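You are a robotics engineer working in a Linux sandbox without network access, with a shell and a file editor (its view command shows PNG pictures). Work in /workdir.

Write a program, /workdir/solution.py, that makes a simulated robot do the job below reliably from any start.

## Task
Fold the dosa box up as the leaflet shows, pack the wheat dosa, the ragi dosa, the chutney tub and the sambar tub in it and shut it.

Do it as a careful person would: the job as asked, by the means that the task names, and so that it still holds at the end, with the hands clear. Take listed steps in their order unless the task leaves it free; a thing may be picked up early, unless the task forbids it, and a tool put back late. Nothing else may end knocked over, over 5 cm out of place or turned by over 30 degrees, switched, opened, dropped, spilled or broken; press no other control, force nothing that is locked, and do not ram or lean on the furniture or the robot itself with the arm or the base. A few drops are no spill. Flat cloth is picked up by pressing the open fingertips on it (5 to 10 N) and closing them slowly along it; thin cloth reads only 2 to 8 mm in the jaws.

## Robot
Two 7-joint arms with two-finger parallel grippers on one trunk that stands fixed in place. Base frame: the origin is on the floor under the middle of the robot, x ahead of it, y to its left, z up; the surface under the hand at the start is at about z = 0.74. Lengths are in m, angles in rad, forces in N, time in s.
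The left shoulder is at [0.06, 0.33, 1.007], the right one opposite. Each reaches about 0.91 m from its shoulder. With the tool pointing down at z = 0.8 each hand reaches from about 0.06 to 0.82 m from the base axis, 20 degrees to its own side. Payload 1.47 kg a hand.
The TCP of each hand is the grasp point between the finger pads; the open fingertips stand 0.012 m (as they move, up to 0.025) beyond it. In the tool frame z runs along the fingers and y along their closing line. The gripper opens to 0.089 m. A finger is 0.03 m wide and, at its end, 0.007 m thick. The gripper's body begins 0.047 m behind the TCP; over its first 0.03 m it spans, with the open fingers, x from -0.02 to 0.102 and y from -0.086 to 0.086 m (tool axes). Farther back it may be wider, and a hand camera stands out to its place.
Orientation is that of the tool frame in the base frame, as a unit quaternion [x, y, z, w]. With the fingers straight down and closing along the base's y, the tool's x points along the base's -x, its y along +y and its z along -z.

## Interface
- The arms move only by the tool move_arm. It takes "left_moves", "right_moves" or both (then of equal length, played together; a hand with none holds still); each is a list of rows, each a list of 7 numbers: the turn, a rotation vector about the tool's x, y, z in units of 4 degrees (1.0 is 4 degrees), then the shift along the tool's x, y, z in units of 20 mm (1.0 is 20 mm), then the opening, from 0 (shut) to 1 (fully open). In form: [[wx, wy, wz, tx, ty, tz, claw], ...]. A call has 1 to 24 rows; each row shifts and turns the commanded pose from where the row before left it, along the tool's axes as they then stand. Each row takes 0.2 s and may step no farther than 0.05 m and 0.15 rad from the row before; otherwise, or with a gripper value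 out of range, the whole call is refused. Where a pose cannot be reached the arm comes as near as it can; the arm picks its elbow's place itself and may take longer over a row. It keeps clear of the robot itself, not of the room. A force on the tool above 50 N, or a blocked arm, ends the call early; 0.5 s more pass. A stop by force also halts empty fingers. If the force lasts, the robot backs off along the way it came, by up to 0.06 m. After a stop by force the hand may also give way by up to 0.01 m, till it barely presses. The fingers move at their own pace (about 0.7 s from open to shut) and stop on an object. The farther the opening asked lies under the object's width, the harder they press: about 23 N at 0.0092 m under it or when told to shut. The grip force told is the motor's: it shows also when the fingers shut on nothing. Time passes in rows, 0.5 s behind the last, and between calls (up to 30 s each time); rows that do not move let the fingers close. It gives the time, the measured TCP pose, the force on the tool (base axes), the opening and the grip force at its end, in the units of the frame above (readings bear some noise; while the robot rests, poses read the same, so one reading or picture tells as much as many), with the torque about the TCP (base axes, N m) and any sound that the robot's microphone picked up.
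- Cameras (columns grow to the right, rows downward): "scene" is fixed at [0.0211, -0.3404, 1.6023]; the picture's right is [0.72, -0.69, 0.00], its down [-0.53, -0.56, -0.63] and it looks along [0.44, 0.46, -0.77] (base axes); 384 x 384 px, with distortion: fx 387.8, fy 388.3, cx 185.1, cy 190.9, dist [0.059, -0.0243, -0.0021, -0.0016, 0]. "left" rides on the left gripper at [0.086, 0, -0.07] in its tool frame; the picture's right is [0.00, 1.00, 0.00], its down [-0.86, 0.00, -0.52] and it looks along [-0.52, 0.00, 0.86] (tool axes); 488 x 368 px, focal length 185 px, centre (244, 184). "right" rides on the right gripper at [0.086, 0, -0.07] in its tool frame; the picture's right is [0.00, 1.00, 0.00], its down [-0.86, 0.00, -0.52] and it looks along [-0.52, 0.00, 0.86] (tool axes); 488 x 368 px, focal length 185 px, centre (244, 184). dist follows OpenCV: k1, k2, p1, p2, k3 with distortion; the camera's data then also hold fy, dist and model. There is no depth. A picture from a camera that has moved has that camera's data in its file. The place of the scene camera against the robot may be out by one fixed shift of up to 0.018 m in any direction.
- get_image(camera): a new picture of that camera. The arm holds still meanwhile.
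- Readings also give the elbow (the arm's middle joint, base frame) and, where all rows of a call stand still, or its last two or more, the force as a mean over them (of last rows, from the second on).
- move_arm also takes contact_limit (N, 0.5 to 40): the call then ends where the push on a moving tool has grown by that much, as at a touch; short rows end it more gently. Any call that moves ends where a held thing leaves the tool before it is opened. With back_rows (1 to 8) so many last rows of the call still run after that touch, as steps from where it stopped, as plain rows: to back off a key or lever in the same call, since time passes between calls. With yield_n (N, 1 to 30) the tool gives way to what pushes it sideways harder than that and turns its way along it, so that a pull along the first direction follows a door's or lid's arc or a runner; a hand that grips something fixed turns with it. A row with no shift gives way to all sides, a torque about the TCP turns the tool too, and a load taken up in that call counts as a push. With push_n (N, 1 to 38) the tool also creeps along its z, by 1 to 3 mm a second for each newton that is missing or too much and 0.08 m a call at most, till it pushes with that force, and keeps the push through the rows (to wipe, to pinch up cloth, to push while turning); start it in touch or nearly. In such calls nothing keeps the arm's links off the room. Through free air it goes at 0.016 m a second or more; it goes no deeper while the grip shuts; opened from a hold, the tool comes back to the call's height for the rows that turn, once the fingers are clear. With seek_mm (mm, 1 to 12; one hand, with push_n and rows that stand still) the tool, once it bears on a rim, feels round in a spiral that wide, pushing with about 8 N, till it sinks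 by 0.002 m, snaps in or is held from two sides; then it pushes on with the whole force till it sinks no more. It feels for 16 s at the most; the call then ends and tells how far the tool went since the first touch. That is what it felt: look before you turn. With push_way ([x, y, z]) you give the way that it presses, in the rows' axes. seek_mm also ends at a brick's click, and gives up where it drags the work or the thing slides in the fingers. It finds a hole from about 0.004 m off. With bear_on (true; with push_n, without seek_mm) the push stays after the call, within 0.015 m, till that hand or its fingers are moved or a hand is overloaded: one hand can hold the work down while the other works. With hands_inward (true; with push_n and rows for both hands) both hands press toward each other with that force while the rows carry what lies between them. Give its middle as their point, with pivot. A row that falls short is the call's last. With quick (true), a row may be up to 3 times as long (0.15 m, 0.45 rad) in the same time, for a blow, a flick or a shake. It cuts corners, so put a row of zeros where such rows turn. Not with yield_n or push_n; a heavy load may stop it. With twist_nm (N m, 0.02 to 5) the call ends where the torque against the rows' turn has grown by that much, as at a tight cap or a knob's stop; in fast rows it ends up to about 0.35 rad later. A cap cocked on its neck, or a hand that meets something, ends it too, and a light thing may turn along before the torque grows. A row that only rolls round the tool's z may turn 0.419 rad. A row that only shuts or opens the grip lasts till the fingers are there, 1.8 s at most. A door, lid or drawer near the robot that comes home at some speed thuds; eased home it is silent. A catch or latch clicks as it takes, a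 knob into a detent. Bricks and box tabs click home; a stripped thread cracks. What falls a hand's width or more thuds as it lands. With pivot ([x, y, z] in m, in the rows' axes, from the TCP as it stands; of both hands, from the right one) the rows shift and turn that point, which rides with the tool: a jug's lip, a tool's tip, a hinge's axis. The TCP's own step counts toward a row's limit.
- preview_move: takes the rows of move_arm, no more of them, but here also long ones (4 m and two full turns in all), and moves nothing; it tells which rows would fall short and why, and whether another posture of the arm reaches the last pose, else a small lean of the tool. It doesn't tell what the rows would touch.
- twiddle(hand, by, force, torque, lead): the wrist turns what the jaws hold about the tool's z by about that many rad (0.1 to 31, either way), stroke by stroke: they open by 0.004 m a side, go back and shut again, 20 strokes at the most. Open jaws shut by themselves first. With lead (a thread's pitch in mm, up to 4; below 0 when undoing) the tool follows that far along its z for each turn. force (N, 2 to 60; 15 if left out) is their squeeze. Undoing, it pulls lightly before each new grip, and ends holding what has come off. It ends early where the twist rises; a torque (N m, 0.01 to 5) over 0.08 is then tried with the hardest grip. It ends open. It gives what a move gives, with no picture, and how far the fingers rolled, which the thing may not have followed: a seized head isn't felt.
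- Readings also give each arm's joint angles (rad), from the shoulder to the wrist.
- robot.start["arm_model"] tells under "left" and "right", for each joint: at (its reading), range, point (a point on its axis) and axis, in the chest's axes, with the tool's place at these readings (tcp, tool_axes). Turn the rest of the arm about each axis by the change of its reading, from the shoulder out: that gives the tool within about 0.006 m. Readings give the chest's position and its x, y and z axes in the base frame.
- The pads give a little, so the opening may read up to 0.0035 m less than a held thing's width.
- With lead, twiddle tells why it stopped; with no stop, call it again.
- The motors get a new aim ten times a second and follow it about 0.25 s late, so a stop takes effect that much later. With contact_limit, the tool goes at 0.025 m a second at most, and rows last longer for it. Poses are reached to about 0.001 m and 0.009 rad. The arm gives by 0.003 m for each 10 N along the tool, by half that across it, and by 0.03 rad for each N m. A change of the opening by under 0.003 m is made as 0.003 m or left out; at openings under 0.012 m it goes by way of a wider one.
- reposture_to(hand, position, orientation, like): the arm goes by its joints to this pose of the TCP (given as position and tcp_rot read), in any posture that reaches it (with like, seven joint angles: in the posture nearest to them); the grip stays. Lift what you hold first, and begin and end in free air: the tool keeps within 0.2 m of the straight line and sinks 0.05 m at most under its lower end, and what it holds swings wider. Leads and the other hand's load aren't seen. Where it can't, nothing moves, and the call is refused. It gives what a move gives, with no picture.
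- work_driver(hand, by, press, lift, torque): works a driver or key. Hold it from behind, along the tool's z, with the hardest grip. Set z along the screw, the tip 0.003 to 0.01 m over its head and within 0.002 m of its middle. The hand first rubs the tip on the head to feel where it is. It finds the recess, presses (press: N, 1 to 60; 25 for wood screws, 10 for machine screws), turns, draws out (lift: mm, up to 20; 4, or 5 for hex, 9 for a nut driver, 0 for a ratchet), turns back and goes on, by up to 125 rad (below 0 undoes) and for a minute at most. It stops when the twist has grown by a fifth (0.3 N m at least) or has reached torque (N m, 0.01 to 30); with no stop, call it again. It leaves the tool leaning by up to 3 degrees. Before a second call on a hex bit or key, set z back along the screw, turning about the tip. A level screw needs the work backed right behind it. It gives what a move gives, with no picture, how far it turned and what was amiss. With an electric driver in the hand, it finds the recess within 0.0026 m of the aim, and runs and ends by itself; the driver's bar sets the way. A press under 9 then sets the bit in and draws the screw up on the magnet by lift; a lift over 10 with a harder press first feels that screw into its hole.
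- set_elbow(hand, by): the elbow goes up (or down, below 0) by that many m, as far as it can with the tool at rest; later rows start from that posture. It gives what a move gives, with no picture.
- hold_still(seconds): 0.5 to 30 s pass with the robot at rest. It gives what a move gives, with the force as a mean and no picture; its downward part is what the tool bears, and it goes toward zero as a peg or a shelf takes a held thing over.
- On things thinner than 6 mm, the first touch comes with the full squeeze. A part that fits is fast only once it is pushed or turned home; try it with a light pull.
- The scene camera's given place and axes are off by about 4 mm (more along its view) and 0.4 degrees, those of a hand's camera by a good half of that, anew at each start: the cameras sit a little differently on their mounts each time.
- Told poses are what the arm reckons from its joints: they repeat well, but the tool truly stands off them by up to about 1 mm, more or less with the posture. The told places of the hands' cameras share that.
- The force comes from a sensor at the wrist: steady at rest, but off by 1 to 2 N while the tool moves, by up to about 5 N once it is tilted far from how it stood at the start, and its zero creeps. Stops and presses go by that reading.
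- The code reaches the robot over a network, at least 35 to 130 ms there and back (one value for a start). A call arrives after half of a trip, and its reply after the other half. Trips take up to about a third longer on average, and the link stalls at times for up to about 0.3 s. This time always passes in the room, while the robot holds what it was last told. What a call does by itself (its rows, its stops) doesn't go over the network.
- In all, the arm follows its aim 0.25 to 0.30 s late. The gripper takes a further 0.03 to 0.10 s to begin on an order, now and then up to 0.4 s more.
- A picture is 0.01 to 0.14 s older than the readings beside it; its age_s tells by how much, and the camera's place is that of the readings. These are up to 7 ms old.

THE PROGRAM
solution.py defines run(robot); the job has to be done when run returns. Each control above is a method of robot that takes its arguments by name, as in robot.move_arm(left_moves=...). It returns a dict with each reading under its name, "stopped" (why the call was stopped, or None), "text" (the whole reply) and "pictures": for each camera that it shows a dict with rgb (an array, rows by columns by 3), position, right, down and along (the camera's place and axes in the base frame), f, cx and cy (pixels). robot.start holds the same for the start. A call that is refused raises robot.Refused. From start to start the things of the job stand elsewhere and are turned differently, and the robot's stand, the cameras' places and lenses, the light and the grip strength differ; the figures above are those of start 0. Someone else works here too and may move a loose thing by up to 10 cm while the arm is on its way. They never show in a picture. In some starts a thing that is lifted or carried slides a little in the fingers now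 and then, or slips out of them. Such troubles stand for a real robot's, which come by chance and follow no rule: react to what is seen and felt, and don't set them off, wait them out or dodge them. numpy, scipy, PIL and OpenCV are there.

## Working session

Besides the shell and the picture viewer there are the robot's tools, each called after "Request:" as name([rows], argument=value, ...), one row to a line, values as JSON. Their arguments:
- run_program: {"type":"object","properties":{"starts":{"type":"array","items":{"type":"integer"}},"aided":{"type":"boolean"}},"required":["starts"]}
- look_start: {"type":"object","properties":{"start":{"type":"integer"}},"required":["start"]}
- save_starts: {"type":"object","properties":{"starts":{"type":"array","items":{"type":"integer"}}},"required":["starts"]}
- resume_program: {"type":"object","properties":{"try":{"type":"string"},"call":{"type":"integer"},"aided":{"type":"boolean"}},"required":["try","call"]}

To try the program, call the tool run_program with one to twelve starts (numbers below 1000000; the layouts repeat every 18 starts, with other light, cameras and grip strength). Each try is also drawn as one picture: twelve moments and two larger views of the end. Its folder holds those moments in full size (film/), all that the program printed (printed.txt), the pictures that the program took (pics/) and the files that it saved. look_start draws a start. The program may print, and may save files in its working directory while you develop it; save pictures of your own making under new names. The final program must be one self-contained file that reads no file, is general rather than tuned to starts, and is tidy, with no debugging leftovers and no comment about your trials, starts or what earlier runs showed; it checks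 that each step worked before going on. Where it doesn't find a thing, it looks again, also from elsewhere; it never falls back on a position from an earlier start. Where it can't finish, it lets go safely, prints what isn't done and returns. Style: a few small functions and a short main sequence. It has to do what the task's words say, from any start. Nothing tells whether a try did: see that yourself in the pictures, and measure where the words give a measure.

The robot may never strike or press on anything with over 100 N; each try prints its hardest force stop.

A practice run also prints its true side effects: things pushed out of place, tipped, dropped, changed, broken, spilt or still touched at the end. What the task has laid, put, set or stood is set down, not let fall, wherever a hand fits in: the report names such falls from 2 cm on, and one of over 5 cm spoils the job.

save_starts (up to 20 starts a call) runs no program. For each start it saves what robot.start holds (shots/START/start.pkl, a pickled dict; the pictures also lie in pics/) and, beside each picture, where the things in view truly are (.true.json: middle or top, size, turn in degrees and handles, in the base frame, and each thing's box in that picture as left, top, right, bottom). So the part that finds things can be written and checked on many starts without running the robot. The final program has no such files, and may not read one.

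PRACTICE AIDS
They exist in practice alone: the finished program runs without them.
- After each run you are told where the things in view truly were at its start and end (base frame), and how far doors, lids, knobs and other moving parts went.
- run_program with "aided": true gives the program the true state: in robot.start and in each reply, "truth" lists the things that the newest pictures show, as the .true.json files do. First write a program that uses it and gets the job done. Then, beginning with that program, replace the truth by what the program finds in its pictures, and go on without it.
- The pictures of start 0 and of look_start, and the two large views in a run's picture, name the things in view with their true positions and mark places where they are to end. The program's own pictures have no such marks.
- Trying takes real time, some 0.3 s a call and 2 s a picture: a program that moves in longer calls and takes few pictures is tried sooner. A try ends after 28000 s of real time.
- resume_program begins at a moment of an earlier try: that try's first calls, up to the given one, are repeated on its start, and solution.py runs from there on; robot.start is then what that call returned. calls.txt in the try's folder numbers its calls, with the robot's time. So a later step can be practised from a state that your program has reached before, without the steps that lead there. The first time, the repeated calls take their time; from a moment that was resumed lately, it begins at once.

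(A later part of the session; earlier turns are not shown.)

Request:
run_program(starts=[1,10,12,16,5,6,7,13,17,15,9,4], aided=true)

```text
start 1: the program ran to its end; ended at 652 s after 296 calls; force stops 0; side effects: none; picture: runs/056_start1/film.png
truly, at the start (base frame, m): dosa box middle [0.571, 0.182, 0.741], turned 8.0 degrees; wheat dosa middle [0.756, -0.179, 0.765], turned 103.0 degrees; dosa box inside top [0.571, 0.184, 0.743], turned 8.0 degrees; ragi dosa middle [0.688, -0.191, 0.765], turned 98.0 degrees; chutney tub middle [0.603, -0.252, 0.767], turned 100.0 degrees; sambar tub middle [0.587, -0.164, 0.767], turned 100.0 degrees; dosa box left side middle [0.447, 0.165, 0.741], turned to 0.0 degrees (shut 90.0, open 0.0); dosa box left back ear middle [0.432, 0.274, 0.741], turned to 0.0 degrees (shut 90.0, open 0.0); dosa box left front ear middle [0.463, 0.053, 0.741], turned to -0.0 degrees (shut 90.0, open 0.0); dosa box back wall middle [0.556, 0.292, 0.741], turned to -0.0 degrees (shut 90.0, open 0.0); dosa box front wall middle [0.587, 0.072, 0.741], turned to -0.0 degrees (shut 90.0, open 0.0); dosa box wall top middle [0.59, 0.045, 0.741], turned to -0.0 degrees (shut 90.0, open 0.0); dosa box left lid wing middle [0.426, 0.383, 0.741], turned to 0.0 degrees (shut 90.0, open 0.0); dosa box inner wall middle [0.594, 0.019, 0.741], turned to -0.0 degrees (shut 90.0, open 0.0); dosa box lid middle [0.541, 0.396, 0.741], turned to 0.0 degrees (shut 90.0, open 0.0); dosa box right side middle [0.696, 0.2, 0.741], turned to 0.0 degrees (shut 90.0, open 0.0)
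truly, at the end (base frame, m): dosa box middle [0.506, 0.024, 0.794], turned -40.0 degrees; wheat dosa middle [0.756, -0.18, 0.765], turned 104.0 degrees; dosa box inside top [0.508, 0.026, 0.794], turned -40.0 degrees; ragi dosa middle [0.688, -0.193, 0.765], turned 99.0 degrees; chutney tub middle [0.604, -0.255, 0.767], turned 101.0 degrees; sambar tub middle [0.587, -0.167, 0.767], turned 101.0 degrees; dosa box left lid wing middle [0.546, 0.253, 0.742], turned to 0.4 degrees (shut 90.0, open 0.0); dosa box left back ear middle [0.501, 0.135, 0.761], turned to 85.4 degrees (shut 90.0, open 0.0); dosa box left side middle [0.437, 0.1, 0.813], turned to 89.7 degrees (shut 90.0, open 0.0); dosa box lid middle [0.633, 0.177, 0.742], turned to -0.2 degrees (shut 90.0, open 0.0); dosa box lid flap middle [0.697, 0.255, 0.742], turned to 0.0 degrees (shut 90.0, open 0.0); dosa box back wall middle [0.565, 0.096, 0.742], turned to 37.5 degrees (shut 90.0, open 0.0); dosa box wall top middle [0.482, -0.005, 0.883], turned to 91.1 degrees (shut 90.0, open 0.0); dosa box inner wall middle [0.475, -0.013, 0.862], turned to 88.0 degrees (shut 90.0, open 0.0); dosa box right back ear middle [0.617, 0.04, 0.761], turned to 85.1 degrees (shut 90.0, open 0.0); dosa box front wall middle [0.471, -0.018, 0.866], turned to 89.4 degrees (shut 90.0, open 0.0)
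truly, parts that move: dosa box left side turns from 90 (shut) to 0 (open) degrees: 0 at the start, 0 to 148.9 on the way, 89.7 at the end; dosa box left back ear turns from 90 (shut) to 0 (open) degrees: 0 at the start, -37.3 to 144.4 on the way, 85.4 at the end; dosa box left front ear turns from 90 (shut) to 0 (open) degrees: -0 at the start, -37.3 to 143.3 on the way, 89.6 at the end; dosa box back wall turns from 90 (shut) to 0 (open) degrees: -0 at the start, -0.4 to 89.3 on the way, 37.5 at the end; dosa box front wall turns from 90 (shut) to 0 (open) degrees: -0 at the start, -0 to 91.3 on the way, 89.4 at the end; dosa box wall top turns from 90 (shut) to 0 (open) degrees: -0 at the start, -0 to 98.1 on the way, 91.1 at the end; dosa box left lid wing turns from 90 (shut) to 0 (open) degrees: 0 at the start, 0 to 0.4 on the way, 0.4 at the end; dosa box inner wall turns from 90 (shut) to 0 (open) degrees: -0 at the start, -0 to 109.8 on the way, 88 at the end
Trying again: the right hand was held up: stopped in row 8 (right hand): the arm was block
Trying again: the right hand was held up: stopped in row 3 (right hand): the arm was block
Trying again: the right hand was held up: stopped in row 3 (right hand): the arm was block
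Trying again: the right hand was held up: stopped in row 3 (right hand): the arm was block
STOPPED: the card does not stay as it is folded

start 10: the program ran to its end; ended at 843 s after 460 calls; force stops 0; side effects: none; picture: runs/056_start10/film.png
truly, at the start (base frame, m): dosa box middle [0.432, 0.107, 0.741], turned -102.0 degrees; wheat dosa middle [0.508, -0.382, 0.765], turned 12.0 degrees; dosa box inside top [0.433, 0.106, 0.743], turned -102.0 degrees; ragi dosa middle [0.497, -0.312, 0.765], turned 7.0 degrees; chutney tub middle [0.438, -0.227, 0.767], turned 9.0 degrees; sambar tub middle [0.527, -0.213, 0.767], turned 9.0 degrees; parts board middle [0.493, -0.289, 0.745], turned 9.0 degrees; dosa box right side middle [0.406, -0.016, 0.741], turned to 0.0 degrees (shut 90.0, open 0.0); dosa box right front ear middle [0.296, 0.006, 0.741], turned to -0.0 degrees (shut 90.0, open 0.0); dosa box front wall middle [0.323, 0.129, 0.741], turned to -0.0 degrees (shut 90.0, open 0.0); dosa box wall top middle [0.296, 0.134, 0.741], turned to -0.0 degrees (shut 90.0, open 0.0); dosa box inner wall middle [0.27, 0.14, 0.741], turned to -0.0 degrees (shut 90.0, open 0.0); dosa box right back ear middle [0.514, -0.038, 0.741], turned to 0.0 degrees (shut 90.0, open 0.0); dosa box back wall middle [0.54, 0.084, 0.741], turned to -0.0 degrees (shut 90.0, open 0.0); dosa box left side middle [0.457, 0.23, 0.741], turned to 0.0 degrees (shut 90.0, open 0.0); dosa box left front ear middle [0.347, 0.252, 0.741], turned to -0.0 degrees (shut 90.0, open 0.0)
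truly, at the end (base frame, m): dosa box wall top middle [0.346, 0.255, 0.79], turned to 89.6 degrees (shut 90.0, open 0.0); dosa box lid middle [0.411, 0.193, 0.789], turned to 92.5 degrees (shut 90.0, open 0.0); dosa box front wall middle [0.343, 0.257, 0.766], turned to 89.4 degrees (shut 90.0, open 0.0); dosa box back wall middle [0.47, 0.138, 0.766], turned to 88.1 degrees (shut 90.0, open 0.0); dosa box lid flap middle [0.351, 0.249, 0.768], turned to 87.3 degrees (shut 90.0, open 0.0); dosa box inner wall middle [0.348, 0.252, 0.766], turned to 89.6 degrees (shut 90.0, open 0.0); dosa box left front ear middle [0.395, 0.307, 0.766], turned to 89.6 degrees (shut 90.0, open 0.0); dosa box left lid wing middle [0.476, 0.266, 0.77], turned to 89.0 degrees (shut 90.0, open 0.0); dosa box right side middle [0.337, 0.123, 0.766], turned to 90.0 degrees (shut 90.0, open 0.0); dosa box left side middle [0.476, 0.272, 0.766], turned to 89.7 degrees (shut 90.0, open 0.0); dosa box leaflet middle [0.719, 0.483, 0.873], turned -100.0 degrees
truly, parts that move: dosa box right side turns from 90 (shut) to 0 (open) degrees: 0 at the start, 0 to 149.8 on the way, 90 at the end; dosa box right front ear turns from 90 (shut) to 0 (open) degrees: -0 at the start, -41.2 to 146.6 on the way, 89.6 at the end; dosa box front wall turns from 90 (shut) to 0 (open) degrees: -0 at the start, -0 to 90.6 on the way, 89.4 at the end; dosa box wall top turns from 90 (shut) to 0 (open) degrees: -0 at the start, -0 to 97.9 on the way, 89.6 at the end; dosa box inner wall turns from 90 (shut) to 0 (open) degrees: -0 at the start, -0 to 109.4 on the way, 89.6 at the end; dosa box right back ear turns from 90 (shut) to 0 (open) degrees: 0 at the start, -41.2 to 153 on the way, 89.5 at the end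; dosa box back wall turns from 90 (shut) to 0 (open) degrees: -0 at the start, -0.2 to 90.5 on the way, 88.1 at the end; dosa box left side turns from 90 (shut) to 0 (open) degrees: 0 at the start, 0 to 147.1 on the way, 89.7 at the end
Trying again: stopped in row 2 (right hand): the held thing left the tool; the commanded p
== finished (#460 t842) mounts [array([ 2.5, -1.8, -2.5, -0.3,  2.2, -1. ]), array([ 2.6,  0.5, -2.4,  0.7,  3.8,  0.4])]

start 12: the program ran to its end; ended at 593 s after 301 calls; force stops 0; side effects: none; picture: runs/056_start12/film.png
truly, at the start (base frame, m): dosa box middle [0.474, 0.199, 0.741], turned -93.0 degrees; wheat dosa middle [0.427, -0.056, 0.765], turned -155.0 degrees; dosa box inside top [0.475, 0.199, 0.743], turned -93.0 degrees; ragi dosa middle [0.452, -0.121, 0.765], turned -160.0 degrees; chutney tub middle [0.529, -0.191, 0.767], turned -158.0 degrees; sambar tub middle [0.445, -0.225, 0.767], turned -158.0 degrees; parts board middle [0.461, -0.143, 0.745], turned -158.0 degrees; dosa box front wall middle [0.363, 0.204, 0.741], turned to -0.0 degrees (shut 90.0, open 0.0); dosa box wall top middle [0.336, 0.205, 0.741], turned to -0.0 degrees (shut 90.0, open 0.0); dosa box right side middle [0.468, 0.074, 0.741], turned to 0.0 degrees (shut 90.0, open 0.0); dosa box back wall middle [0.584, 0.194, 0.741], turned to -0.0 degrees (shut 90.0, open 0.0); dosa box left side middle [0.479, 0.325, 0.741], turned to 0.0 degrees (shut 90.0, open 0.0); dosa box inner wall middle [0.309, 0.207, 0.741], turned to -0.0 degrees (shut 90.0, open 0.0); dosa box right front ear middle [0.356, 0.079, 0.741], turned to -0.0 degrees (shut 90.0, open 0.0); dosa box left front ear middle [0.367, 0.33, 0.741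], turned to -0.0 degrees (shut 90.0, open 0.0); dosa box right back ear middle [0.578, 0.069, 0.741], turned to 0.0 degrees (shut 90.0, open 0.0)
truly, at the end (base frame, m): dosa box middle [0.358, 0.11, 0.741], turned -80.0 degrees; wheat dosa middle [0.427, -0.056, 0.765], turned -155.0 degrees; dosa box inside top [0.36, 0.111, 0.743], turned -80.0 degrees; ragi dosa middle [0.452, -0.121, 0.765], turned -160.0 degrees; chutney tub middle [0.529, -0.191, 0.767], turned -158.0 degrees; sambar tub middle [0.445, -0.225, 0.767], turned -158.0 degrees; dosa box left side middle [0.34, 0.211, 0.766], turned to 89.7 degrees (shut 90.0, open 0.0); dosa box left front ear middle [0.263, 0.167, 0.766], turned to 89.6 degrees (shut 90.0, open 0.0); dosa box wall top middle [0.276, 0.096, 0.79], turned to 89.7 degrees (shut 90.0, open 0.0); dosa box inner wall middle [0.28, 0.096, 0.766], turned to 89.4 degrees (shut 90.0, open 0.0); dosa box left back ear middle [0.429, 0.199, 0.766], turned to 84.6 degrees (shut 90.0, open 0.0); dosa box front wall middle [0.273, 0.095, 0.766], turned to 89.4 degrees (shut 90.0, open 0.0); dosa box back wall middle [0.463, 0.13, 0.754], turned to 32.0 degrees (shut 90.0, open 0.0); dosa box right side middle [0.376, 0.011, 0.766], turned to 89.9 degrees (shut 90.0, open 0.0); dosa box right back ear middle [0.454, 0.052, 0.766], turned to 87.9 degrees (shut 90.0, open 0.0); dosa box left lid wing middle [0.528, 0.24, 0.826], turned to 88.5 degrees (shut 90.0, open 0.0)
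truly, parts that move: dosa box front wall turns from 90 (shut) to 0 (open) degrees: -0 at the start, -0 to 90.6 on the way, 89.4 at the end; dosa box wall top turns from 90 (shut) to 0 (open) degrees: -0 at the start, -0 to 97.6 on the way, 89.7 at the end; dosa box right side turns from 90 (shut) to 0 (open) degrees: 0 at the start, 0 to 149 on the way, 89.9 at the end; dosa box back wall turns from 90 (shut) to 0 (open) degrees: -0 at the start, -0.3 to 85.4 on the way, 32 at the end; dosa box left side turns from 90 (shut) to 0 (open) degrees: 0 at the start, 0 to 149.1 on the way, 89.7 at the end; dosa box inner wall turns from 90 (shut) to 0 (open) degrees: -0 at the start, -0 to 109.3 on the way, 89.4 at the end; dosa box right front ear turns from 90 (shut) to 0 (open) degrees: -0 at the start, -37.7 to 145.5 on the way, 89.6 at the end; dosa box left front ear turns from 90 (shut) to 0 (open) degrees: -0 at the start, -38.1 to 149 on the way, 89.6 at the end
Trying again: the right hand was held up: a row fell short
   !! survey the right hand was held up: a row fell short
   #301 right hand out of reach, approached as far as the arm can: row 1 (row 1: the arm would meet the other arm; short by 0.031 m and 0.0 rad)

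start 16: the program ran to its end; ended at 770 s after 430 calls; force stops 0; side effects: none; picture: runs/056_start16/film.png
truly, at the start (base frame, m): dosa box middle [0.444, 0.145, 0.741], turned -106.0 degrees; wheat dosa middle [0.355, -0.196, 0.765], turned -114.0 degrees; dosa box inside top [0.445, 0.144, 0.743], turned -106.0 degrees; ragi dosa middle [0.417, -0.228, 0.765], turned -119.0 degrees; chutney tub middle [0.521, -0.231, 0.767], turned -117.0 degrees; sambar tub middle [0.479, -0.311, 0.767], turned -117.0 degrees; dosa box right side middle [0.409, 0.024, 0.741], turned to 0.0 degrees (shut 90.0, open 0.0); parts board middle [0.438, -0.239, 0.745], turned -117.0 degrees; dosa box right front ear middle [0.301, 0.055, 0.741], turned to -0.0 degrees (shut 90.0, open 0.0); dosa box right back ear middle [0.515, -0.006, 0.741], turned to 0.0 degrees (shut 90.0, open 0.0); dosa box front wall middle [0.337, 0.175, 0.741], turned to -0.0 degrees (shut 90.0, open 0.0); dosa box wall top middle [0.311, 0.183, 0.741], turned to -0.0 degrees (shut 90.0, open 0.0); dosa box back wall middle [0.55, 0.114, 0.741], turned to -0.0 degrees (shut 90.0, open 0.0); dosa box inner wall middle [0.285, 0.19, 0.741], turned to -0.0 degrees (shut 90.0, open 0.0); dosa box right lid wing middle [0.623, -0.027, 0.741], turned to 0.0 degrees (shut 90.0, open 0.0); dosa box left side middle [0.478, 0.266, 0.741], turned to 0.0 degrees (shut 90.0, open 0.0)
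truly, at the end (base frame, m): dosa box inside top [0.398, 0.186, 0.743], turned -132.0 degrees; dosa box wall top middle [0.334, 0.243, 0.79], turned to 90.1 degrees (shut 90.0, open 0.0); dosa box lid middle [0.402, 0.183, 0.786], turned to 94.5 degrees (shut 90.0, open 0.0); dosa box back wall middle [0.462, 0.129, 0.766], turned to 87.8 degrees (shut 90.0, open 0.0); dosa box front wall middle [0.332, 0.245, 0.766], turned to 89.4 degrees (shut 90.0, open 0.0); dosa box inner wall middle [0.337, 0.24, 0.766], turned to 89.1 degrees (shut 90.0, open 0.0); dosa box lid flap middle [0.34, 0.237, 0.763], turned to 85.2 degrees (shut 90.0, open 0.0); dosa box left front ear middle [0.382, 0.297, 0.765], turned to 89.6 degrees (shut 90.0, open 0.0); dosa box left lid wing middle [0.465, 0.257, 0.767], turned to 88.8 degrees (shut 90.0, open 0.0); dosa box right side middle [0.329, 0.112, 0.766], turned to 90.2 degrees (shut 90.0, open 0.0); dosa box left side middle [0.464, 0.263, 0.766], turned to 90.4 degrees (shut 90.0, open 0.0); parts board middle [0.438, -0.239, 0.745], turned -117.0 degrees
truly, parts that move: dosa box right side turns from 90 (shut) to 0 (open) degrees: 0 at the start, 0 to 147.5 on the way, 90.2 at the end; dosa box right front ear turns from 90 (shut) to 0 (open) degrees: -0 at the start, -31.7 to 149.1 on the way, 89.6 at the end; dosa box right back ear turns from 90 (shut) to 0 (open) degrees: 0 at the start, -31.6 to 153.8 on the way, 89.5 at the end; dosa box front wall turns from 90 (shut) to 0 (open) degrees: -0 at the start, -0 to 90.6 on the way, 89.4 at the end; dosa box wall top turns from 90 (shut) to 0 (open) degrees: -0 at the start, -0 to 97.7 on the way, 90.1 at the end; dosa box back wall turns from 90 (shut) to 0 (open)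 degrees: -0 at the start, -0.1 to 90.5 on the way, 87.8 at the end; dosa box inner wall turns from 90 (shut) to 0 (open) degrees: -0 at the start, -0 to 109.3 on the way, 89.1 at the end; dosa box right lid wing turns from 90 (shut) to 0 (open) degrees: 0 at the start, 0 to 149.4 on the way, 87.2 at the end
== finished (#430 t770) mounts [array([ 1. ,  0.5, -2.8,  2.9, -3.5,  2.7]), array([-0.9,  1.3,  5.4, -3.4, -0.4,  7.7])]

start 5: the program ran to its end; ended at 866 s after 496 calls; force stops 0; side effects: none; picture: runs/056_start5/film.png
truly, at the start (base frame, m): dosa box middle [0.544, 0.163, 0.741], turned -84.0 degrees; wheat dosa middle [0.429, -0.054, 0.765], turned -171.0 degrees; dosa box inside top [0.545, 0.163, 0.743], turned -84.0 degrees; ragi dosa middle [0.436, -0.124, 0.765], turned -176.0 degrees; chutney tub middle [0.489, -0.213, 0.767], turned -174.0 degrees; sambar tub middle [0.4, -0.221, 0.767], turned -174.0 degrees; parts board middle [0.438, -0.147, 0.745], turned -174.0 degrees; dosa box front wall middle [0.433, 0.151, 0.741], turned to -0.0 degrees (shut 90.0, open 0.0); dosa box wall top middle [0.406, 0.149, 0.741], turned to -0.0 degrees (shut 90.0, open 0.0); dosa box inner wall middle [0.38, 0.146, 0.741], turned to -0.0 degrees (shut 90.0, open 0.0); dosa box left front ear middle [0.419, 0.276, 0.741], turned to -0.0 degrees (shut 90.0, open 0.0); dosa box right front ear middle [0.445, 0.026, 0.741], turned to -0.0 degrees (shut 90.0, open 0.0); dosa box left side middle [0.531, 0.288, 0.741], turned to 0.0 degrees (shut 90.0, open 0.0); dosa box right side middle [0.557, 0.038, 0.741], turned to 0.0 degrees (shut 90.0, open 0.0); dosa box back wall middle [0.654, 0.174, 0.741], turned to -0.0 degrees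 (shut 90.0, open 0.0); dosa box left back ear middle [0.64, 0.299, 0.741], turned to 0.0 degrees (shut 90.0, open 0.0)
truly, at the end (base frame, m): dosa box inside top [0.382, 0.201, 0.743], turned -65.0 degrees; dosa box wall top middle [0.304, 0.165, 0.789], turned to 91.2 degrees (shut 90.0, open 0.0); dosa box lid middle [0.386, 0.204, 0.787], turned to 93.8 degrees (shut 90.0, open 0.0); dosa box back wall middle [0.459, 0.238, 0.766], turned to 87.5 degrees (shut 90.0, open 0.0); dosa box front wall middle [0.301, 0.164, 0.766], turned to 89.4 degrees (shut 90.0, open 0.0); dosa box inner wall middle [0.308, 0.167, 0.766], turned to 88.0 degrees (shut 90.0, open 0.0); dosa box lid flap middle [0.312, 0.169, 0.766], turned to 85.9 degrees (shut 90.0, open 0.0); dosa box right front ear middle [0.335, 0.1, 0.766], turned to 89.6 degrees (shut 90.0, open 0.0); dosa box right lid wing middle [0.425, 0.114, 0.769], turned to 87.8 degrees (shut 90.0, open 0.0); dosa box left side middle [0.337, 0.293, 0.766], turned to 90.5 degrees (shut 90.0, open 0.0); dosa box right side middle [0.423, 0.109, 0.766], turned to 89.8 degrees (shut 90.0, open 0.0); parts board middle [0.438, -0.147, 0.745], turned -174.0 degrees
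truly, parts that move: dosa box front wall turns from 90 (shut) to 0 (open) degrees: -0 at the start, -0 to 90.7 on the way, 89.4 at the end; dosa box wall top turns from 90 (shut) to 0 (open) degrees: -0 at the start, -0 to 97.6 on the way, 91.2 at the end; dosa box inner wall turns from 90 (shut) to 0 (open) degrees: -0 at the start, -0 to 109.4 on the way, 88 at the end; dosa box left front ear turns from 90 (shut) to 0 (open) degrees: -0 at the start, -35.3 to 148.1 on the way, 89.6 at the end; dosa box right front ear turns from 90 (shut) to 0 (open) degrees: -0 at the start, -38.1 to 145.7 on the way, 89.6 at the end; dosa box left side turns from 90 (shut) to 0 (open) degrees: 0 at the start, 0 to 148.4 on the way, 90.5 at the end; dosa box right side turns from 90 (shut) to 0 (open) degrees: 0 at the start, 0 to 149.1 on the way, 89.8 at the end; dosa box back wall turns from 90 (shut) to 0 (open) degrees: -0 at the start, -0.3 to 90.5 on the way, 87.5 at the end
Trying again: the hand cannot get at the food
Trying again: stopped in row 7 (right hand): the held thing left the tool; the commanded p
== finished (#496 t866) mounts [array([ 1.3,  1.1,  1.8, -0.5, -1.6, -5.7]), array([ 1.7,  1.7, -2.6,  0. , -0.6, -0.2])]

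start 6: the program ran to its end; ended at 890 s after 483 calls; force stops 0; side effects: none; picture: runs/056_start6/film.png
truly, at the start (base frame, m): dosa box middle [0.507, 0.193, 0.741], turned -118.0 degrees; wheat dosa middle [0.641, -0.094, 0.765], turned 145.0 degrees; dosa box inside top [0.509, 0.192, 0.743], turned -118.0 degrees; ragi dosa middle [0.599, -0.15, 0.765], turned 140.0 degrees; chutney tub middle [0.577, -0.252, 0.767], turned 142.0 degrees; sambar tub middle [0.506, -0.197, 0.767], turned 142.0 degrees; dosa box back wall middle [0.605, 0.141, 0.741], turned to -0.0 degrees (shut 90.0, open 0.0); dosa box left side middle [0.566, 0.304, 0.741], turned to 0.0 degrees (shut 90.0, open 0.0); dosa box left back ear middle [0.663, 0.252, 0.741], turned to 0.0 degrees (shut 90.0, open 0.0); dosa box front wall middle [0.409, 0.245, 0.741], turned to -0.0 degrees (shut 90.0, open 0.0); dosa box right side middle [0.448, 0.082, 0.741], turned to 0.0 degrees (shut 90.0, open 0.0); dosa box left front ear middle [0.467, 0.356, 0.741], turned to -0.0 degrees (shut 90.0, open 0.0); dosa box wall top middle [0.385, 0.258, 0.741], turned to -0.0 degrees (shut 90.0, open 0.0); dosa box right back ear middle [0.545, 0.03, 0.741], turned to 0.0 degrees (shut 90.0, open 0.0); dosa box inner wall middle [0.361, 0.271, 0.741], turned to -0.0 degrees (shut 90.0, open 0.0); dosa box lid middle [0.698, 0.091, 0.741], turned to 0.0 degrees (shut 90.0, open 0.0)
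truly, at the end (base frame, m): dosa box inside top [0.374, 0.209, 0.743], turned -65.0 degrees; dosa box wall top middle [0.297, 0.173, 0.79], turned to 89.1 degrees (shut 90.0, open 0.0); dosa box lid middle [0.378, 0.212, 0.787], turned to 93.7 degrees (shut 90.0, open 0.0); dosa box back wall middle [0.451, 0.246, 0.766], turned to 87.7 degrees (shut 90.0, open 0.0); dosa box front wall middle [0.294, 0.171, 0.766], turned to 89.4 degrees (shut 90.0, open 0.0); dosa box inner wall middle [0.3, 0.174, 0.766], turned to 90.0 degrees (shut 90.0, open 0.0); dosa box lid flap middle [0.304, 0.176, 0.766], turned to 86.1 degrees (shut 90.0, open 0.0); dosa box left front ear middle [0.266, 0.238, 0.766], turned to 89.6 degrees (shut 90.0, open 0.0); dosa box left lid wing middle [0.334, 0.298, 0.769], turned to 89.3 degrees (shut 90.0, open 0.0); dosa box right side middle [0.416, 0.117, 0.766], turned to 89.5 degrees (shut 90.0, open 0.0); dosa box left side middle [0.329, 0.3, 0.766], turned to 89.9 degrees (shut 90.0, open 0.0)
truly, parts that move: dosa box back wall turns from 90 (shut) to 0 (open) degrees: -0 at the start, -0.2 to 90.5 on the way, 87.7 at the end; dosa box left side turns from 90 (shut) to 0 (open) degrees: 0 at the start, 0 to 146.5 on the way, 89.9 at the end; dosa box left back ear turns from 90 (shut) to 0 (open) degrees: 0 at the start, -27.9 to 146.3 on the way, 89.4 at the end; dosa box front wall turns from 90 (shut) to 0 (open) degrees: -0 at the start, -0 to 90.6 on the way, 89.4 at the end; dosa box right side turns from 90 (shut) to 0 (open) degrees: 0 at the start, 0 to 146.7 on the way, 89.5 at the end; dosa box left front ear turns from 90 (shut) to 0 (open) degrees: -0 at the start, -27.9 to 150.5 on the way, 89.6 at the end; dosa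 box wall top turns from 90 (shut) to 0 (open) degrees: -0 at the start, -0 to 97.6 on the way, 89.1 at the end; dosa box right back ear turns from 90 (shut) to 0 (open) degrees: 0 at the start, -27.9 to 90 on the way, 89.4 at the end
Trying again: the hand cannot get at the food
== finished (#483 t889) mounts [array([ 0.1,  1.5,  1.1,  2. ,  1.1, -4.6]), array([-0.7,  2.1, -1.9,  0.4,  1.7,  0.3])]

start 7: the program ran to its end; ended at 808 s after 437 calls; force stops 0; side effects: none; picture: runs/056_start7/film.png
truly, at the start (base frame, m): dosa box middle [0.484, 0.212, 0.741], turned -122.0 degrees; wheat dosa middle [0.472, -0.066, 0.765], turned -165.0 degrees; dosa box inside top [0.486, 0.211, 0.743], turned -122.0 degrees; ragi dosa middle [0.486, -0.134, 0.765], turned -170.0 degrees; chutney tub middle [0.55, -0.217, 0.767], turned -168.0 degrees; sambar tub middle [0.461, -0.235, 0.767], turned -168.0 degrees; dosa box front wall middle [0.39, 0.27, 0.741], turned to -0.0 degrees (shut 90.0, open 0.0); dosa box back wall middle [0.578, 0.154, 0.741], turned to -0.0 degrees (shut 90.0, open 0.0); dosa box left side middle [0.55, 0.319, 0.741], turned to 0.0 degrees (shut 90.0, open 0.0); dosa box right side middle [0.418, 0.105, 0.741], turned to 0.0 degrees (shut 90.0, open 0.0); dosa box wall top middle [0.367, 0.285, 0.741], turned to -0.0 degrees (shut 90.0, open 0.0); dosa box left back ear middle [0.644, 0.261, 0.741], turned to 0.0 degrees (shut 90.0, open 0.0); dosa box left front ear middle [0.455, 0.378, 0.741], turned to -0.0 degrees (shut 90.0, open 0.0); dosa box inner wall middle [0.344, 0.299, 0.741], turned to -0.0 degrees (shut 90.0, open 0.0); dosa box right back ear middle [0.512, 0.047, 0.741], turned to 0.0 degrees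 (shut 90.0, open 0.0); dosa box right front ear middle [0.323, 0.164, 0.741], turned to -0.0 degrees (shut 90.0, open 0.0)
truly, at the end (base frame, m): dosa box wall top middle [0.323, 0.164, 0.79], turned to 89.0 degrees (shut 90.0, open 0.0); dosa box lid middle [0.4, 0.212, 0.79], turned to 92.1 degrees (shut 90.0, open 0.0); dosa box lid flap middle [0.33, 0.168, 0.772], turned to 87.4 degrees (shut 90.0, open 0.0); dosa box back wall middle [0.468, 0.255, 0.766], turned to 87.3 degrees (shut 90.0, open 0.0); dosa box front wall middle [0.32, 0.162, 0.766], turned to 89.4 degrees (shut 90.0, open 0.0); dosa box inner wall middle [0.326, 0.166, 0.766], turned to 90.2 degrees (shut 90.0, open 0.0); dosa box right lid wing middle [0.449, 0.127, 0.772], turned to 87.9 degrees (shut 90.0, open 0.0); dosa box left lid wing middle [0.345, 0.293, 0.772], turned to 88.8 degrees (shut 90.0, open 0.0); dosa box right side middle [0.447, 0.122, 0.766], turned to 90.0 degrees (shut 90.0, open 0.0); dosa box left side middle [0.34, 0.294, 0.766], turned to 90.3 degrees (shut 90.0, open 0.0); parts board middle [0.491, -0.158, 0.745], turned -168.0 degrees
truly, parts that move: dosa box front wall turns from 90 (shut) to 0 (open) degrees: -0 at the start, -0 to 90.6 on the way, 89.4 at the end; dosa box back wall turns from 90 (shut) to 0 (open) degrees: -0 at the start, -0.2 to 90.5 on the way, 87.3 at the end; dosa box left side turns from 90 (shut) to 0 (open) degrees: 0 at the start, 0 to 147.1 on the way, 90.3 at the end; dosa box right side turns from 90 (shut) to 0 (open) degrees: 0 at the start, 0 to 146.7 on the way, 90 at the end; dosa box wall top turns from 90 (shut) to 0 (open) degrees: -0 at the start, -0 to 97.5 on the way, 89 at the end; dosa box left back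 ear turns from 90 (shut) to 0 (open) degrees: 0 at the start, -29.2 to 147.3 on the way, 89.4 at the end; dosa box left front ear turns from 90 (shut) to 0 (open) degrees: -0 at the start, -29.3 to 146.8 on the way, 89.6 at the end; dosa box inner wall turns from 90 (shut) to 0 (open) degrees: -0 at the start, -0 to 110 on the way, 90.2 at the end
== finished (#437 t808) mounts [array([-0.8,  0.9, -2.8, -1.6, -3.4,  2.6]), array([ 1.2, -0.3,  3.1, -2.4, -1. ,  2.3])]

start 13: the program ran to its end; ended at 767 s after 432 calls; force stops 0; side effects: none; picture: runs/056_start13/film.png
truly, at the start (base frame, m): dosa box middle [0.459, 0.157, 0.741], turned -102.0 degrees; wheat dosa middle [0.498, -0.252, 0.765], turned -6.0 degrees; dosa box inside top [0.461, 0.157, 0.743], turned -102.0 degrees; ragi dosa middle [0.509, -0.183, 0.765], turned -11.0 degrees; chutney tub middle [0.48, -0.083, 0.767], turned -9.0 degrees; sambar tub middle [0.569, -0.098, 0.767], turned -9.0 degrees; parts board middle [0.513, -0.159, 0.745], turned -9.0 degrees; dosa box front wall middle [0.351, 0.181, 0.741], turned to -0.0 degrees (shut 90.0, open 0.0); dosa box right side middle [0.432, 0.034, 0.741], turned to 0.0 degrees (shut 90.0, open 0.0); dosa box wall top middle [0.324, 0.187, 0.741], turned to -0.0 degrees (shut 90.0, open 0.0); dosa box back wall middle [0.568, 0.133, 0.741], turned to -0.0 degrees (shut 90.0, open 0.0); dosa box right front ear middle [0.323, 0.059, 0.741], turned to -0.0 degrees (shut 90.0, open 0.0); dosa box left side middle [0.486, 0.28, 0.741], turned to 0.0 degrees (shut 90.0, open 0.0); dosa box inner wall middle [0.298, 0.193, 0.741], turned to -0.0 degrees (shut 90.0, open 0.0); dosa box right back ear middle [0.54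, 0.011, 0.741], turned to 0.0 degrees (shut 90.0, open 0.0); dosa box left front ear middle [0.377, 0.304, 0.741], turned to -0.0 degrees (shut 90.0, open 0.0)
truly, at the end (base frame, m): dosa box wall top middle [0.288, 0.156, 0.79], turned to 89.5 degrees (shut 90.0, open 0.0); dosa box lid middle [0.37, 0.19, 0.789], turned to 90.8 degrees (shut 90.0, open 0.0); dosa box back wall middle [0.445, 0.221, 0.766], turned to 89.6 degrees (shut 90.0, open 0.0); dosa box front wall middle [0.285, 0.155, 0.766], turned to 89.4 degrees (shut 90.0, open 0.0); dosa box lid flap middle [0.295, 0.159, 0.769], turned to 89.3 degrees (shut 90.0, open 0.0); dosa box inner wall middle [0.291, 0.158, 0.766], turned to 89.6 degrees (shut 90.0, open 0.0); dosa box right lid wing middle [0.404, 0.098, 0.77], turned to 87.9 degrees (shut 90.0, open 0.0); dosa box left lid wing middle [0.33, 0.279, 0.77], turned to 88.1 degrees (shut 90.0, open 0.0); dosa box right side middle [0.404, 0.094, 0.766], turned to 90.4 degrees (shut 90.0, open 0.0); dosa box left side middle [0.326, 0.282, 0.766], turned to 89.2 degrees (shut 90.0, open 0.0); parts board middle [0.513, -0.159, 0.745], turned -9.0 degrees
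truly, parts that move: dosa box front wall turns from 90 (shut) to 0 (open) degrees: -0 at the start, -0 to 90.6 on the way, 89.4 at the end; dosa box right side turns from 90 (shut) to 0 (open) degrees: 0 at the start, 0 to 147.6 on the way, 90.4 at the end; dosa box wall top turns from 90 (shut) to 0 (open) degrees: -0 at the start, -0 to 97.8 on the way, 89.5 at the end; dosa box back wall turns from 90 (shut) to 0 (open) degrees: -0 at the start, -0.3 to 90.5 on the way, 89.6 at the end; dosa box right front ear turns from 90 (shut) to 0 (open) degrees: -0 at the start, -32 to 145.2 on the way, 89.6 at the end; dosa box left side turns from 90 (shut) to 0 (open) degrees: 0 at the start, 0 to 147.8 on the way, 89.2 at the end; dosa box inner wall turns from 90 (shut) to 0 (open) degrees: -0 at the start, -0 to 109.5 on the way, 89.6 at the end; dosa box right back ear turns from 90 (shut) to 0 (open) degrees: 0 at the start, -32 to 148.5 on the way, 89.6 at the end
== finished (#432 t766) mounts [array([ 1.9,  1.5,  0.6, -0.7, -1.1, -1. ]), array([ 1.3, -1.2, -2.9, -1.4,  2.7, -3.3])]

start 17: the program ran to its end; ended at 813 s after 446 calls; force stops 1, the hardest at 50 N; side effects: none; picture: runs/056_start17/film.png
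truly, at the start (base frame, m): dosa box middle [0.52, 0.2, 0.741], turned -118.0 degrees; wheat dosa middle [0.395, -0.221, 0.765], turned -34.0 degrees; dosa box inside top [0.521, 0.199, 0.743], turned -118.0 degrees; ragi dosa middle [0.437, -0.165, 0.765], turned -39.0 degrees; chutney tub middle [0.458, -0.063, 0.767], turned -37.0 degrees; sambar tub middle [0.53, -0.118, 0.767], turned -37.0 degrees; dosa box right front ear middle [0.362, 0.141, 0.741], turned to -0.0 degrees (shut 90.0, open 0.0); dosa box front wall middle [0.421, 0.252, 0.741], turned to -0.0 degrees (shut 90.0, open 0.0); dosa box right side middle [0.461, 0.089, 0.741], turned to 0.0 degrees (shut 90.0, open 0.0); dosa box wall top middle [0.397, 0.264, 0.741], turned to -0.0 degrees (shut 90.0, open 0.0); dosa box inner wall middle [0.373, 0.277, 0.741], turned to -0.0 degrees (shut 90.0, open 0.0); dosa box right back ear middle [0.559, 0.038, 0.741], turned to 0.0 degrees (shut 90.0, open 0.0); dosa box back wall middle [0.618, 0.149, 0.741], turned to -0.0 degrees (shut 90.0, open 0.0); parts board middle [0.452, -0.146, 0.745], turned -37.0 degrees; dosa box left front ear middle [0.478, 0.364, 0.741], turned to -0.0 degrees (shut 90.0, open 0.0); dosa box left side middle [0.578, 0.312, 0.741], turned to 0.0 degrees (shut 90.0, open 0.0)
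truly, at the end (base frame, m): dosa box inside top [0.367, 0.166, 0.743], turned -71.0 degrees; dosa box wall top middle [0.286, 0.139, 0.79], turned to 89.4 degrees (shut 90.0, open 0.0); dosa box lid middle [0.37, 0.167, 0.787], turned to 91.9 degrees (shut 90.0, open 0.0); dosa box back wall middle [0.447, 0.193, 0.766], turned to 90.0 degrees (shut 90.0, open 0.0); dosa box front wall middle [0.283, 0.138, 0.766], turned to 89.4 degrees (shut 90.0, open 0.0); dosa box inner wall middle [0.29, 0.14, 0.766], turned to 89.7 degrees (shut 90.0, open 0.0); dosa box lid flap middle [0.293, 0.141, 0.764], turned to 88.3 degrees (shut 90.0, open 0.0); dosa box right front ear middle [0.309, 0.071, 0.766], turned to 89.6 degrees (shut 90.0, open 0.0); dosa box right lid wing middle [0.399, 0.074, 0.768], turned to 87.8 degrees (shut 90.0, open 0.0); dosa box left side middle [0.333, 0.262, 0.766], turned to 89.7 degrees (shut 90.0, open 0.0); dosa box right side middle [0.398, 0.07, 0.766], turned to 90.0 degrees (shut 90.0, open 0.0); parts board middle [0.452, -0.146, 0.745], turned -37.0 degrees
truly, parts that move: dosa box right front ear turns from 90 (shut) to 0 (open) degrees: -0 at the start, -35.5 to 145.6 on the way, 89.6 at the end; dosa box front wall turns from 90 (shut) to 0 (open) degrees: -0 at the start, -0 to 90.6 on the way, 89.4 at the end; dosa box right side turns from 90 (shut) to 0 (open) degrees: 0 at the start, 0 to 148.5 on the way, 90 at the end; dosa box wall top turns from 90 (shut) to 0 (open) degrees: -0 at the start, -0 to 97.5 on the way, 89.4 at the end; dosa box inner wall turns from 90 (shut) to 0 (open) degrees: -0 at the start, -0 to 109.5 on the way, 89.7 at the end; dosa box right back ear turns from 90 (shut) to 0 (open) degrees: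 0 at the start, -35.4 to 146.2 on the way, 89.6 at the end; dosa box back wall turns from 90 (shut) to 0 (open) degrees: -0 at the start, -0 to 90.5 on the way, 90 at the end; dosa box left front ear turns from 90 (shut) to 0 (open) degrees: -0 at the start, -27.9 to 150.8 on the way, 89.6 at the end
Trying again: the right hand was held up: stopped in row 2 (right hand): the force on the 
== finished (#446 t813) mounts [array([ 0.2,  1.9, -5.4,  0.2,  0.2,  2.5]), array([-0.2,  2.7, -3. ,  1.8,  3.6, -4.5])]

start 15: the program ran to its end; ended at 865 s after 472 calls; force stops 1, the hardest at 50 N; side effects: none; picture: runs/056_start15/film.png
truly, at the start (base frame, m): dosa box middle [0.492, 0.16, 0.741], turned -100.0 degrees; wheat dosa middle [0.535, -0.178, 0.765], turned 93.0 degrees; dosa box inside top [0.493, 0.16, 0.743], turned -100.0 degrees; ragi dosa middle [0.465, -0.178, 0.765], turned 88.0 degrees; chutney tub middle [0.371, -0.223, 0.767], turned 90.0 degrees; sambar tub middle [0.371, -0.133, 0.767], turned 90.0 degrees; dosa box right side middle [0.471, 0.036, 0.741], turned to 0.0 degrees (shut 90.0, open 0.0); dosa box right front ear middle [0.36, 0.055, 0.741], turned to -0.0 degrees (shut 90.0, open 0.0); dosa box front wall middle [0.382, 0.179, 0.741], turned to -0.0 degrees (shut 90.0, open 0.0); dosa box wall top middle [0.355, 0.183, 0.741], turned to -0.0 degrees (shut 90.0, open 0.0); dosa box right back ear middle [0.58, 0.018, 0.741], turned to 0.0 degrees (shut 90.0, open 0.0); dosa box inner wall middle [0.329, 0.188, 0.741], turned to -0.0 degrees (shut 90.0, open 0.0); dosa box back wall middle [0.601, 0.142, 0.741], turned to -0.0 degrees (shut 90.0, open 0.0); dosa box left side middle [0.513,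 0.284, 0.741], turned to 0.0 degrees (shut 90.0, open 0.0); parts board middle [0.441, -0.178, 0.745], turned 90.0 degrees; dosa box left front ear middle [0.402, 0.303, 0.741], turned to -0.0 degrees (shut 90.0, open 0.0)
truly, at the end (base frame, m): dosa box inside top [0.342, 0.102, 0.743], turned -77.0 degrees; dosa box wall top middle [0.259, 0.082, 0.79], turned to 88.7 degrees (shut 90.0, open 0.0); dosa box lid middle [0.345, 0.103, 0.788], turned to 91.0 degrees (shut 90.0, open 0.0); dosa box back wall middle [0.424, 0.122, 0.766], turned to 90.2 degrees (shut 90.0, open 0.0); dosa box front wall middle [0.256, 0.082, 0.766], turned to 89.4 degrees (shut 90.0, open 0.0); dosa box inner wall middle [0.263, 0.083, 0.766], turned to 90.5 degrees (shut 90.0, open 0.0); dosa box lid flap middle [0.266, 0.084, 0.766], turned to 89.3 degrees (shut 90.0, open 0.0); dosa box left front ear middle [0.242, 0.153, 0.766], turned to 89.6 degrees (shut 90.0, open 0.0); dosa box left lid wing middle [0.32, 0.197, 0.769], turned to 88.2 degrees (shut 90.0, open 0.0); dosa box left side middle [0.317, 0.201, 0.766], turned to 89.3 degrees (shut 90.0, open 0.0); dosa box right side middle [0.364, 0.003, 0.766], turned to 89.9 degrees (shut 90.0, open 0.0); parts board middle [0.441, -0.178, 0.745], turned 90.0 degrees
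truly, parts that move: dosa box right side turns from 90 (shut) to 0 (open) degrees: 0 at the start, 0 to 147 on the way, 89.9 at the end; dosa box right front ear turns from 90 (shut) to 0 (open) degrees: -0 at the start, -28.5 to 146.7 on the way, 89.6 at the end; dosa box front wall turns from 90 (shut) to 0 (open) degrees: -0 at the start, -0 to 90.6 on the way, 89.4 at the end; dosa box wall top turns from 90 (shut) to 0 (open) degrees: -0 at the start, -0 to 97.7 on the way, 88.7 at the end; dosa box right back ear turns from 90 (shut) to 0 (open) degrees: 0 at the start, -28.4 to 142.9 on the way, 89.7 at the end; dosa box inner wall turns from 90 (shut) to 0 (open) degrees: -0 at the start, -0 to 110 on the way, 90.5 at the end; dosa box back wall turns from 90 (shut) to 0 (open) degrees: -0 at the start, -0 to 90.5 on the way, 90.2 at the end; dosa box left side turns from 90 (shut) to 0 (open) degrees: 0 at the start, 0 to 148.2 on the way, 89.3 at the end
Trying again: stopped in row 9 (right hand): the held thing left the tool; the commanded p
== finished (#472 t865) mounts [array([ 1.9, -0.3,  2.4,  2. ,  2.4,  0.1]), array([ 3.5,  2.1, -2.5,  1.8,  1.8, -1.8])]

start 9: the program ran to its end; ended at 796 s after 433 calls; force stops 0; side effects: none; picture: runs/056_start9/film.png
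truly, at the start (base frame, m): dosa box middle [0.432, 0.204, 0.741], turned -92.0 degrees; wheat dosa middle [0.488, -0.228, 0.765], turned 17.0 degrees; dosa box inside top [0.434, 0.203, 0.743], turned -92.0 degrees; ragi dosa middle [0.472, -0.16, 0.765], turned 12.0 degrees; chutney tub middle [0.406, -0.08, 0.767], turned 14.0 degrees; sambar tub middle [0.493, -0.058, 0.767], turned 14.0 degrees; dosa box back wall middle [0.543, 0.2, 0.741], turned to -0.0 degrees (shut 90.0, open 0.0); parts board middle [0.466, -0.137, 0.745], turned 14.0 degrees; dosa box left back ear middle [0.546, 0.325, 0.741], turned to 0.0 degrees (shut 90.0, open 0.0); dosa box left side middle [0.436, 0.329, 0.741], turned to 0.0 degrees (shut 90.0, open 0.0); dosa box right back ear middle [0.538, 0.074, 0.741], turned to 0.0 degrees (shut 90.0, open 0.0); dosa box right side middle [0.428, 0.078, 0.741], turned to 0.0 degrees (shut 90.0, open 0.0); dosa box lid middle [0.648, 0.196, 0.741], turned to 0.0 degrees (shut 90.0, open 0.0); dosa box front wall middle [0.321, 0.207, 0.741], turned to -0.0 degrees (shut 90.0, open 0.0); dosa box left lid wing middle [0.655, 0.312, 0.741], turned to 0.0 degrees (shut 90.0, open 0.0); dosa box right lid wing middle [0.647, 0.081, 0.741], turned to 0.0 degrees (shut 90.0, open 0.0)
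truly, at the end (base frame, m): dosa box inside top [0.359, 0.212, 0.743], turned -64.0 degrees; dosa box wall top middle [0.282, 0.175, 0.79], turned to 89.7 degrees (shut 90.0, open 0.0); dosa box lid middle [0.363, 0.213, 0.787], turned to 92.5 degrees (shut 90.0, open 0.0); dosa box back wall middle [0.436, 0.248, 0.766], turned to 89.3 degrees (shut 90.0, open 0.0); dosa box front wall middle [0.279, 0.173, 0.766], turned to 89.4 degrees (shut 90.0, open 0.0); dosa box inner wall middle [0.286, 0.176, 0.766], turned to 89.4 degrees (shut 90.0, open 0.0); dosa box lid flap middle [0.289, 0.178, 0.765], turned to 87.6 degrees (shut 90.0, open 0.0); dosa box left front ear middle [0.251, 0.24, 0.766], turned to 89.6 degrees (shut 90.0, open 0.0); dosa box left lid wing middle [0.318, 0.3, 0.768], turned to 88.2 degrees (shut 90.0, open 0.0); dosa box left side middle [0.314, 0.302, 0.766], turned to 90.0 degrees (shut 90.0, open 0.0); dosa box right side middle [0.402, 0.119, 0.766], turned to 89.4 degrees (shut 90.0, open 0.0); parts board middle [0.466, -0.137, 0.745], turned 14.0 degrees
truly, parts that move: dosa box back wall turns from 90 (shut) to 0 (open) degrees: -0 at the start, -0.1 to 90.5 on the way, 89.3 at the end; dosa box left back ear turns from 90 (shut) to 0 (open) degrees: 0 at the start, -36 to 146.1 on the way, 89.5 at the end; dosa box left side turns from 90 (shut) to 0 (open) degrees: 0 at the start, 0 to 148.6 on the way, 90 at the end; dosa box right back ear turns from 90 (shut) to 0 (open) degrees: 0 at the start, -31 to 145.8 on the way, 89.6 at the end; dosa box right side turns from 90 (shut) to 0 (open) degrees: 0 at the start, 0 to 147.4 on the way, 89.4 at the end; dosa box lid turns from 90 (shut) to 0 (open) degrees: 0 at the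 start, -1 to 92.5 on the way, 92.5 at the end; dosa box front wall turns from 90 (shut) to 0 (open) degrees: -0 at the start, -0 to 90.6 on the way, 89.4 at the end; dosa box left lid wing turns from 90 (shut) to 0 (open) degrees: 0 at the start, 0 to 151.4 on the way, 88.2 at the end
== finished (#433 t796) mounts [array([1.6, 2.5, 2.9, 0.8, 2.9, 0.8]), array([ 1.7,  0. ,  2.4, -4.9, -4.4, -0.2])]

start 4: the program ran to its end; ended at 910 s after 491 calls; force stops 1, the hardest at 50 N; side effects: none; picture: runs/056_start4/film.png
truly, at the start (base frame, m): dosa box middle [0.547, 0.225, 0.741], turned -103.0 degrees; wheat dosa middle [0.571, -0.08, 0.765], turned 157.0 degrees; dosa box inside top [0.549, 0.225, 0.743], turned -103.0 degrees; ragi dosa middle [0.54, -0.143, 0.765], turned 152.0 degrees; chutney tub middle [0.54, -0.247, 0.767], turned 154.0 degrees; sambar tub middle [0.459, -0.208, 0.767], turned 154.0 degrees; dosa box right front ear middle [0.409, 0.129, 0.741], turned to -0.0 degrees (shut 90.0, open 0.0); dosa box front wall middle [0.439, 0.251, 0.741], turned to -0.0 degrees (shut 90.0, open 0.0); dosa box wall top middle [0.412, 0.257, 0.741], turned to -0.0 degrees (shut 90.0, open 0.0); dosa box inner wall middle [0.386, 0.263, 0.741], turned to -0.0 degrees (shut 90.0, open 0.0); dosa box right side middle [0.518, 0.103, 0.741], turned to 0.0 degrees (shut 90.0, open 0.0); parts board middle [0.53, -0.165, 0.745], turned 154.0 degrees; dosa box left front ear middle [0.466, 0.373, 0.741], turned to -0.0 degrees (shut 90.0, open 0.0); dosa box right back ear middle [0.626, 0.078, 0.741], turned to 0.0 degrees (shut 90.0, open 0.0); dosa box left side middle [0.576, 0.348, 0.741], turned to 0.0 degrees (shut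 90.0, open 0.0); dosa box back wall middle [0.655, 0.2, 0.741], turned to -0.0 degrees (shut 90.0, open 0.0)
truly, at the end (base frame, m): dosa box middle [0.376, 0.18, 0.741], turned -69.0 degrees; wheat dosa middle [0.365, 0.241, 0.758], turned 20.0 degrees; dosa box inside top [0.378, 0.181, 0.743], turned -69.0 degrees; ragi dosa middle [0.38, 0.192, 0.758], turned -159.0 degrees; chutney tub middle [0.45, 0.048, 0.757], turned -11.0 degrees; sambar tub middle [0.459, -0.208, 0.767], turned 154.0 degrees; dosa box wall top middle [0.298, 0.15, 0.79], turned to 86.1 degrees (shut 90.0, open 0.0); dosa box left lid wing middle [0.514, 0.338, 0.832], turned to 88.5 degrees (shut 90.0, open 0.0); dosa box lid flap middle [0.616, 0.272, 0.88], turned to 66.5 degrees (shut 90.0, open 0.0); dosa box left side middle [0.34, 0.275, 0.766], turned to 89.5 degrees (shut 90.0, open 0.0); dosa box inner wall middle [0.302, 0.152, 0.766], turned to 93.1 degrees (shut 90.0, open 0.0); dosa box front wall middle [0.295, 0.149, 0.766], turned to 89.4 degrees (shut 90.0, open 0.0); dosa box lid middle [0.557, 0.25, 0.815], turned to -1.1 degrees (shut 90.0, open 0.0); dosa box left back ear middle [0.429, 0.281, 0.766], turned to 84.9 degrees (shut 90.0, open 0.0); dosa box right lid wing middle [0.585, 0.155, 0.832], turned to 86.3 degrees (shut 90.0, open 0.0); dosa box right side middle [0.413, 0.086, 0.766], turned to 90.6 degrees (shut 90.0, open 0.0)
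truly, parts that move: dosa box right front ear turns from 90 (shut) to 0 (open) degrees: -0 at the start, -34.3 to 144.4 on the way, 89.6 at the end; dosa box front wall turns from 90 (shut) to 0 (open) degrees: -0 at the start, -0 to 90.7 on the way, 89.4 at the end; dosa box wall top turns from 90 (shut) to 0 (open) degrees: -0 at the start, -0 to 97.5 on the way, 86.1 at the end; dosa box inner wall turns from 90 (shut) to 0 (open) degrees: -0 at the start, -0 to 100.9 on the way, 93.1 at the end; dosa box right side turns from 90 (shut) to 0 (open) degrees: 0 at the start, 0 to 148.2 on the way, 90.6 at the end; dosa box left front ear turns from 90 (shut) to 0 (open) degrees: -0 at the start, -29.7 to 149.5 on the way, 89.6 at the end; dosa box right back ear turns from 90 (shut) to 0 (open) degrees: 0 at the start, -34.3 to 150.8 on the way, 86.9 at the end; dosa box left side turns from 90 (shut) to 0 (open) degrees: 0 at the start, 0 to 147.1 on the way, 89.5 at the end
Trying again: the hand cannot get at the food
Trying again: stopped in row 8 (right hand): the held thing left the tool; the commanded p
Trying again: the right hand was held up: stopped in row 2 (right hand): the force on the 
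Trying again: the right hand was held up: stopped in row 2 (right hand): the force on the 
Trying again: the right hand was held up: stopped in row 2 (right hand): the force on the 
STOPPED: the chutney tub does not get into the box
```

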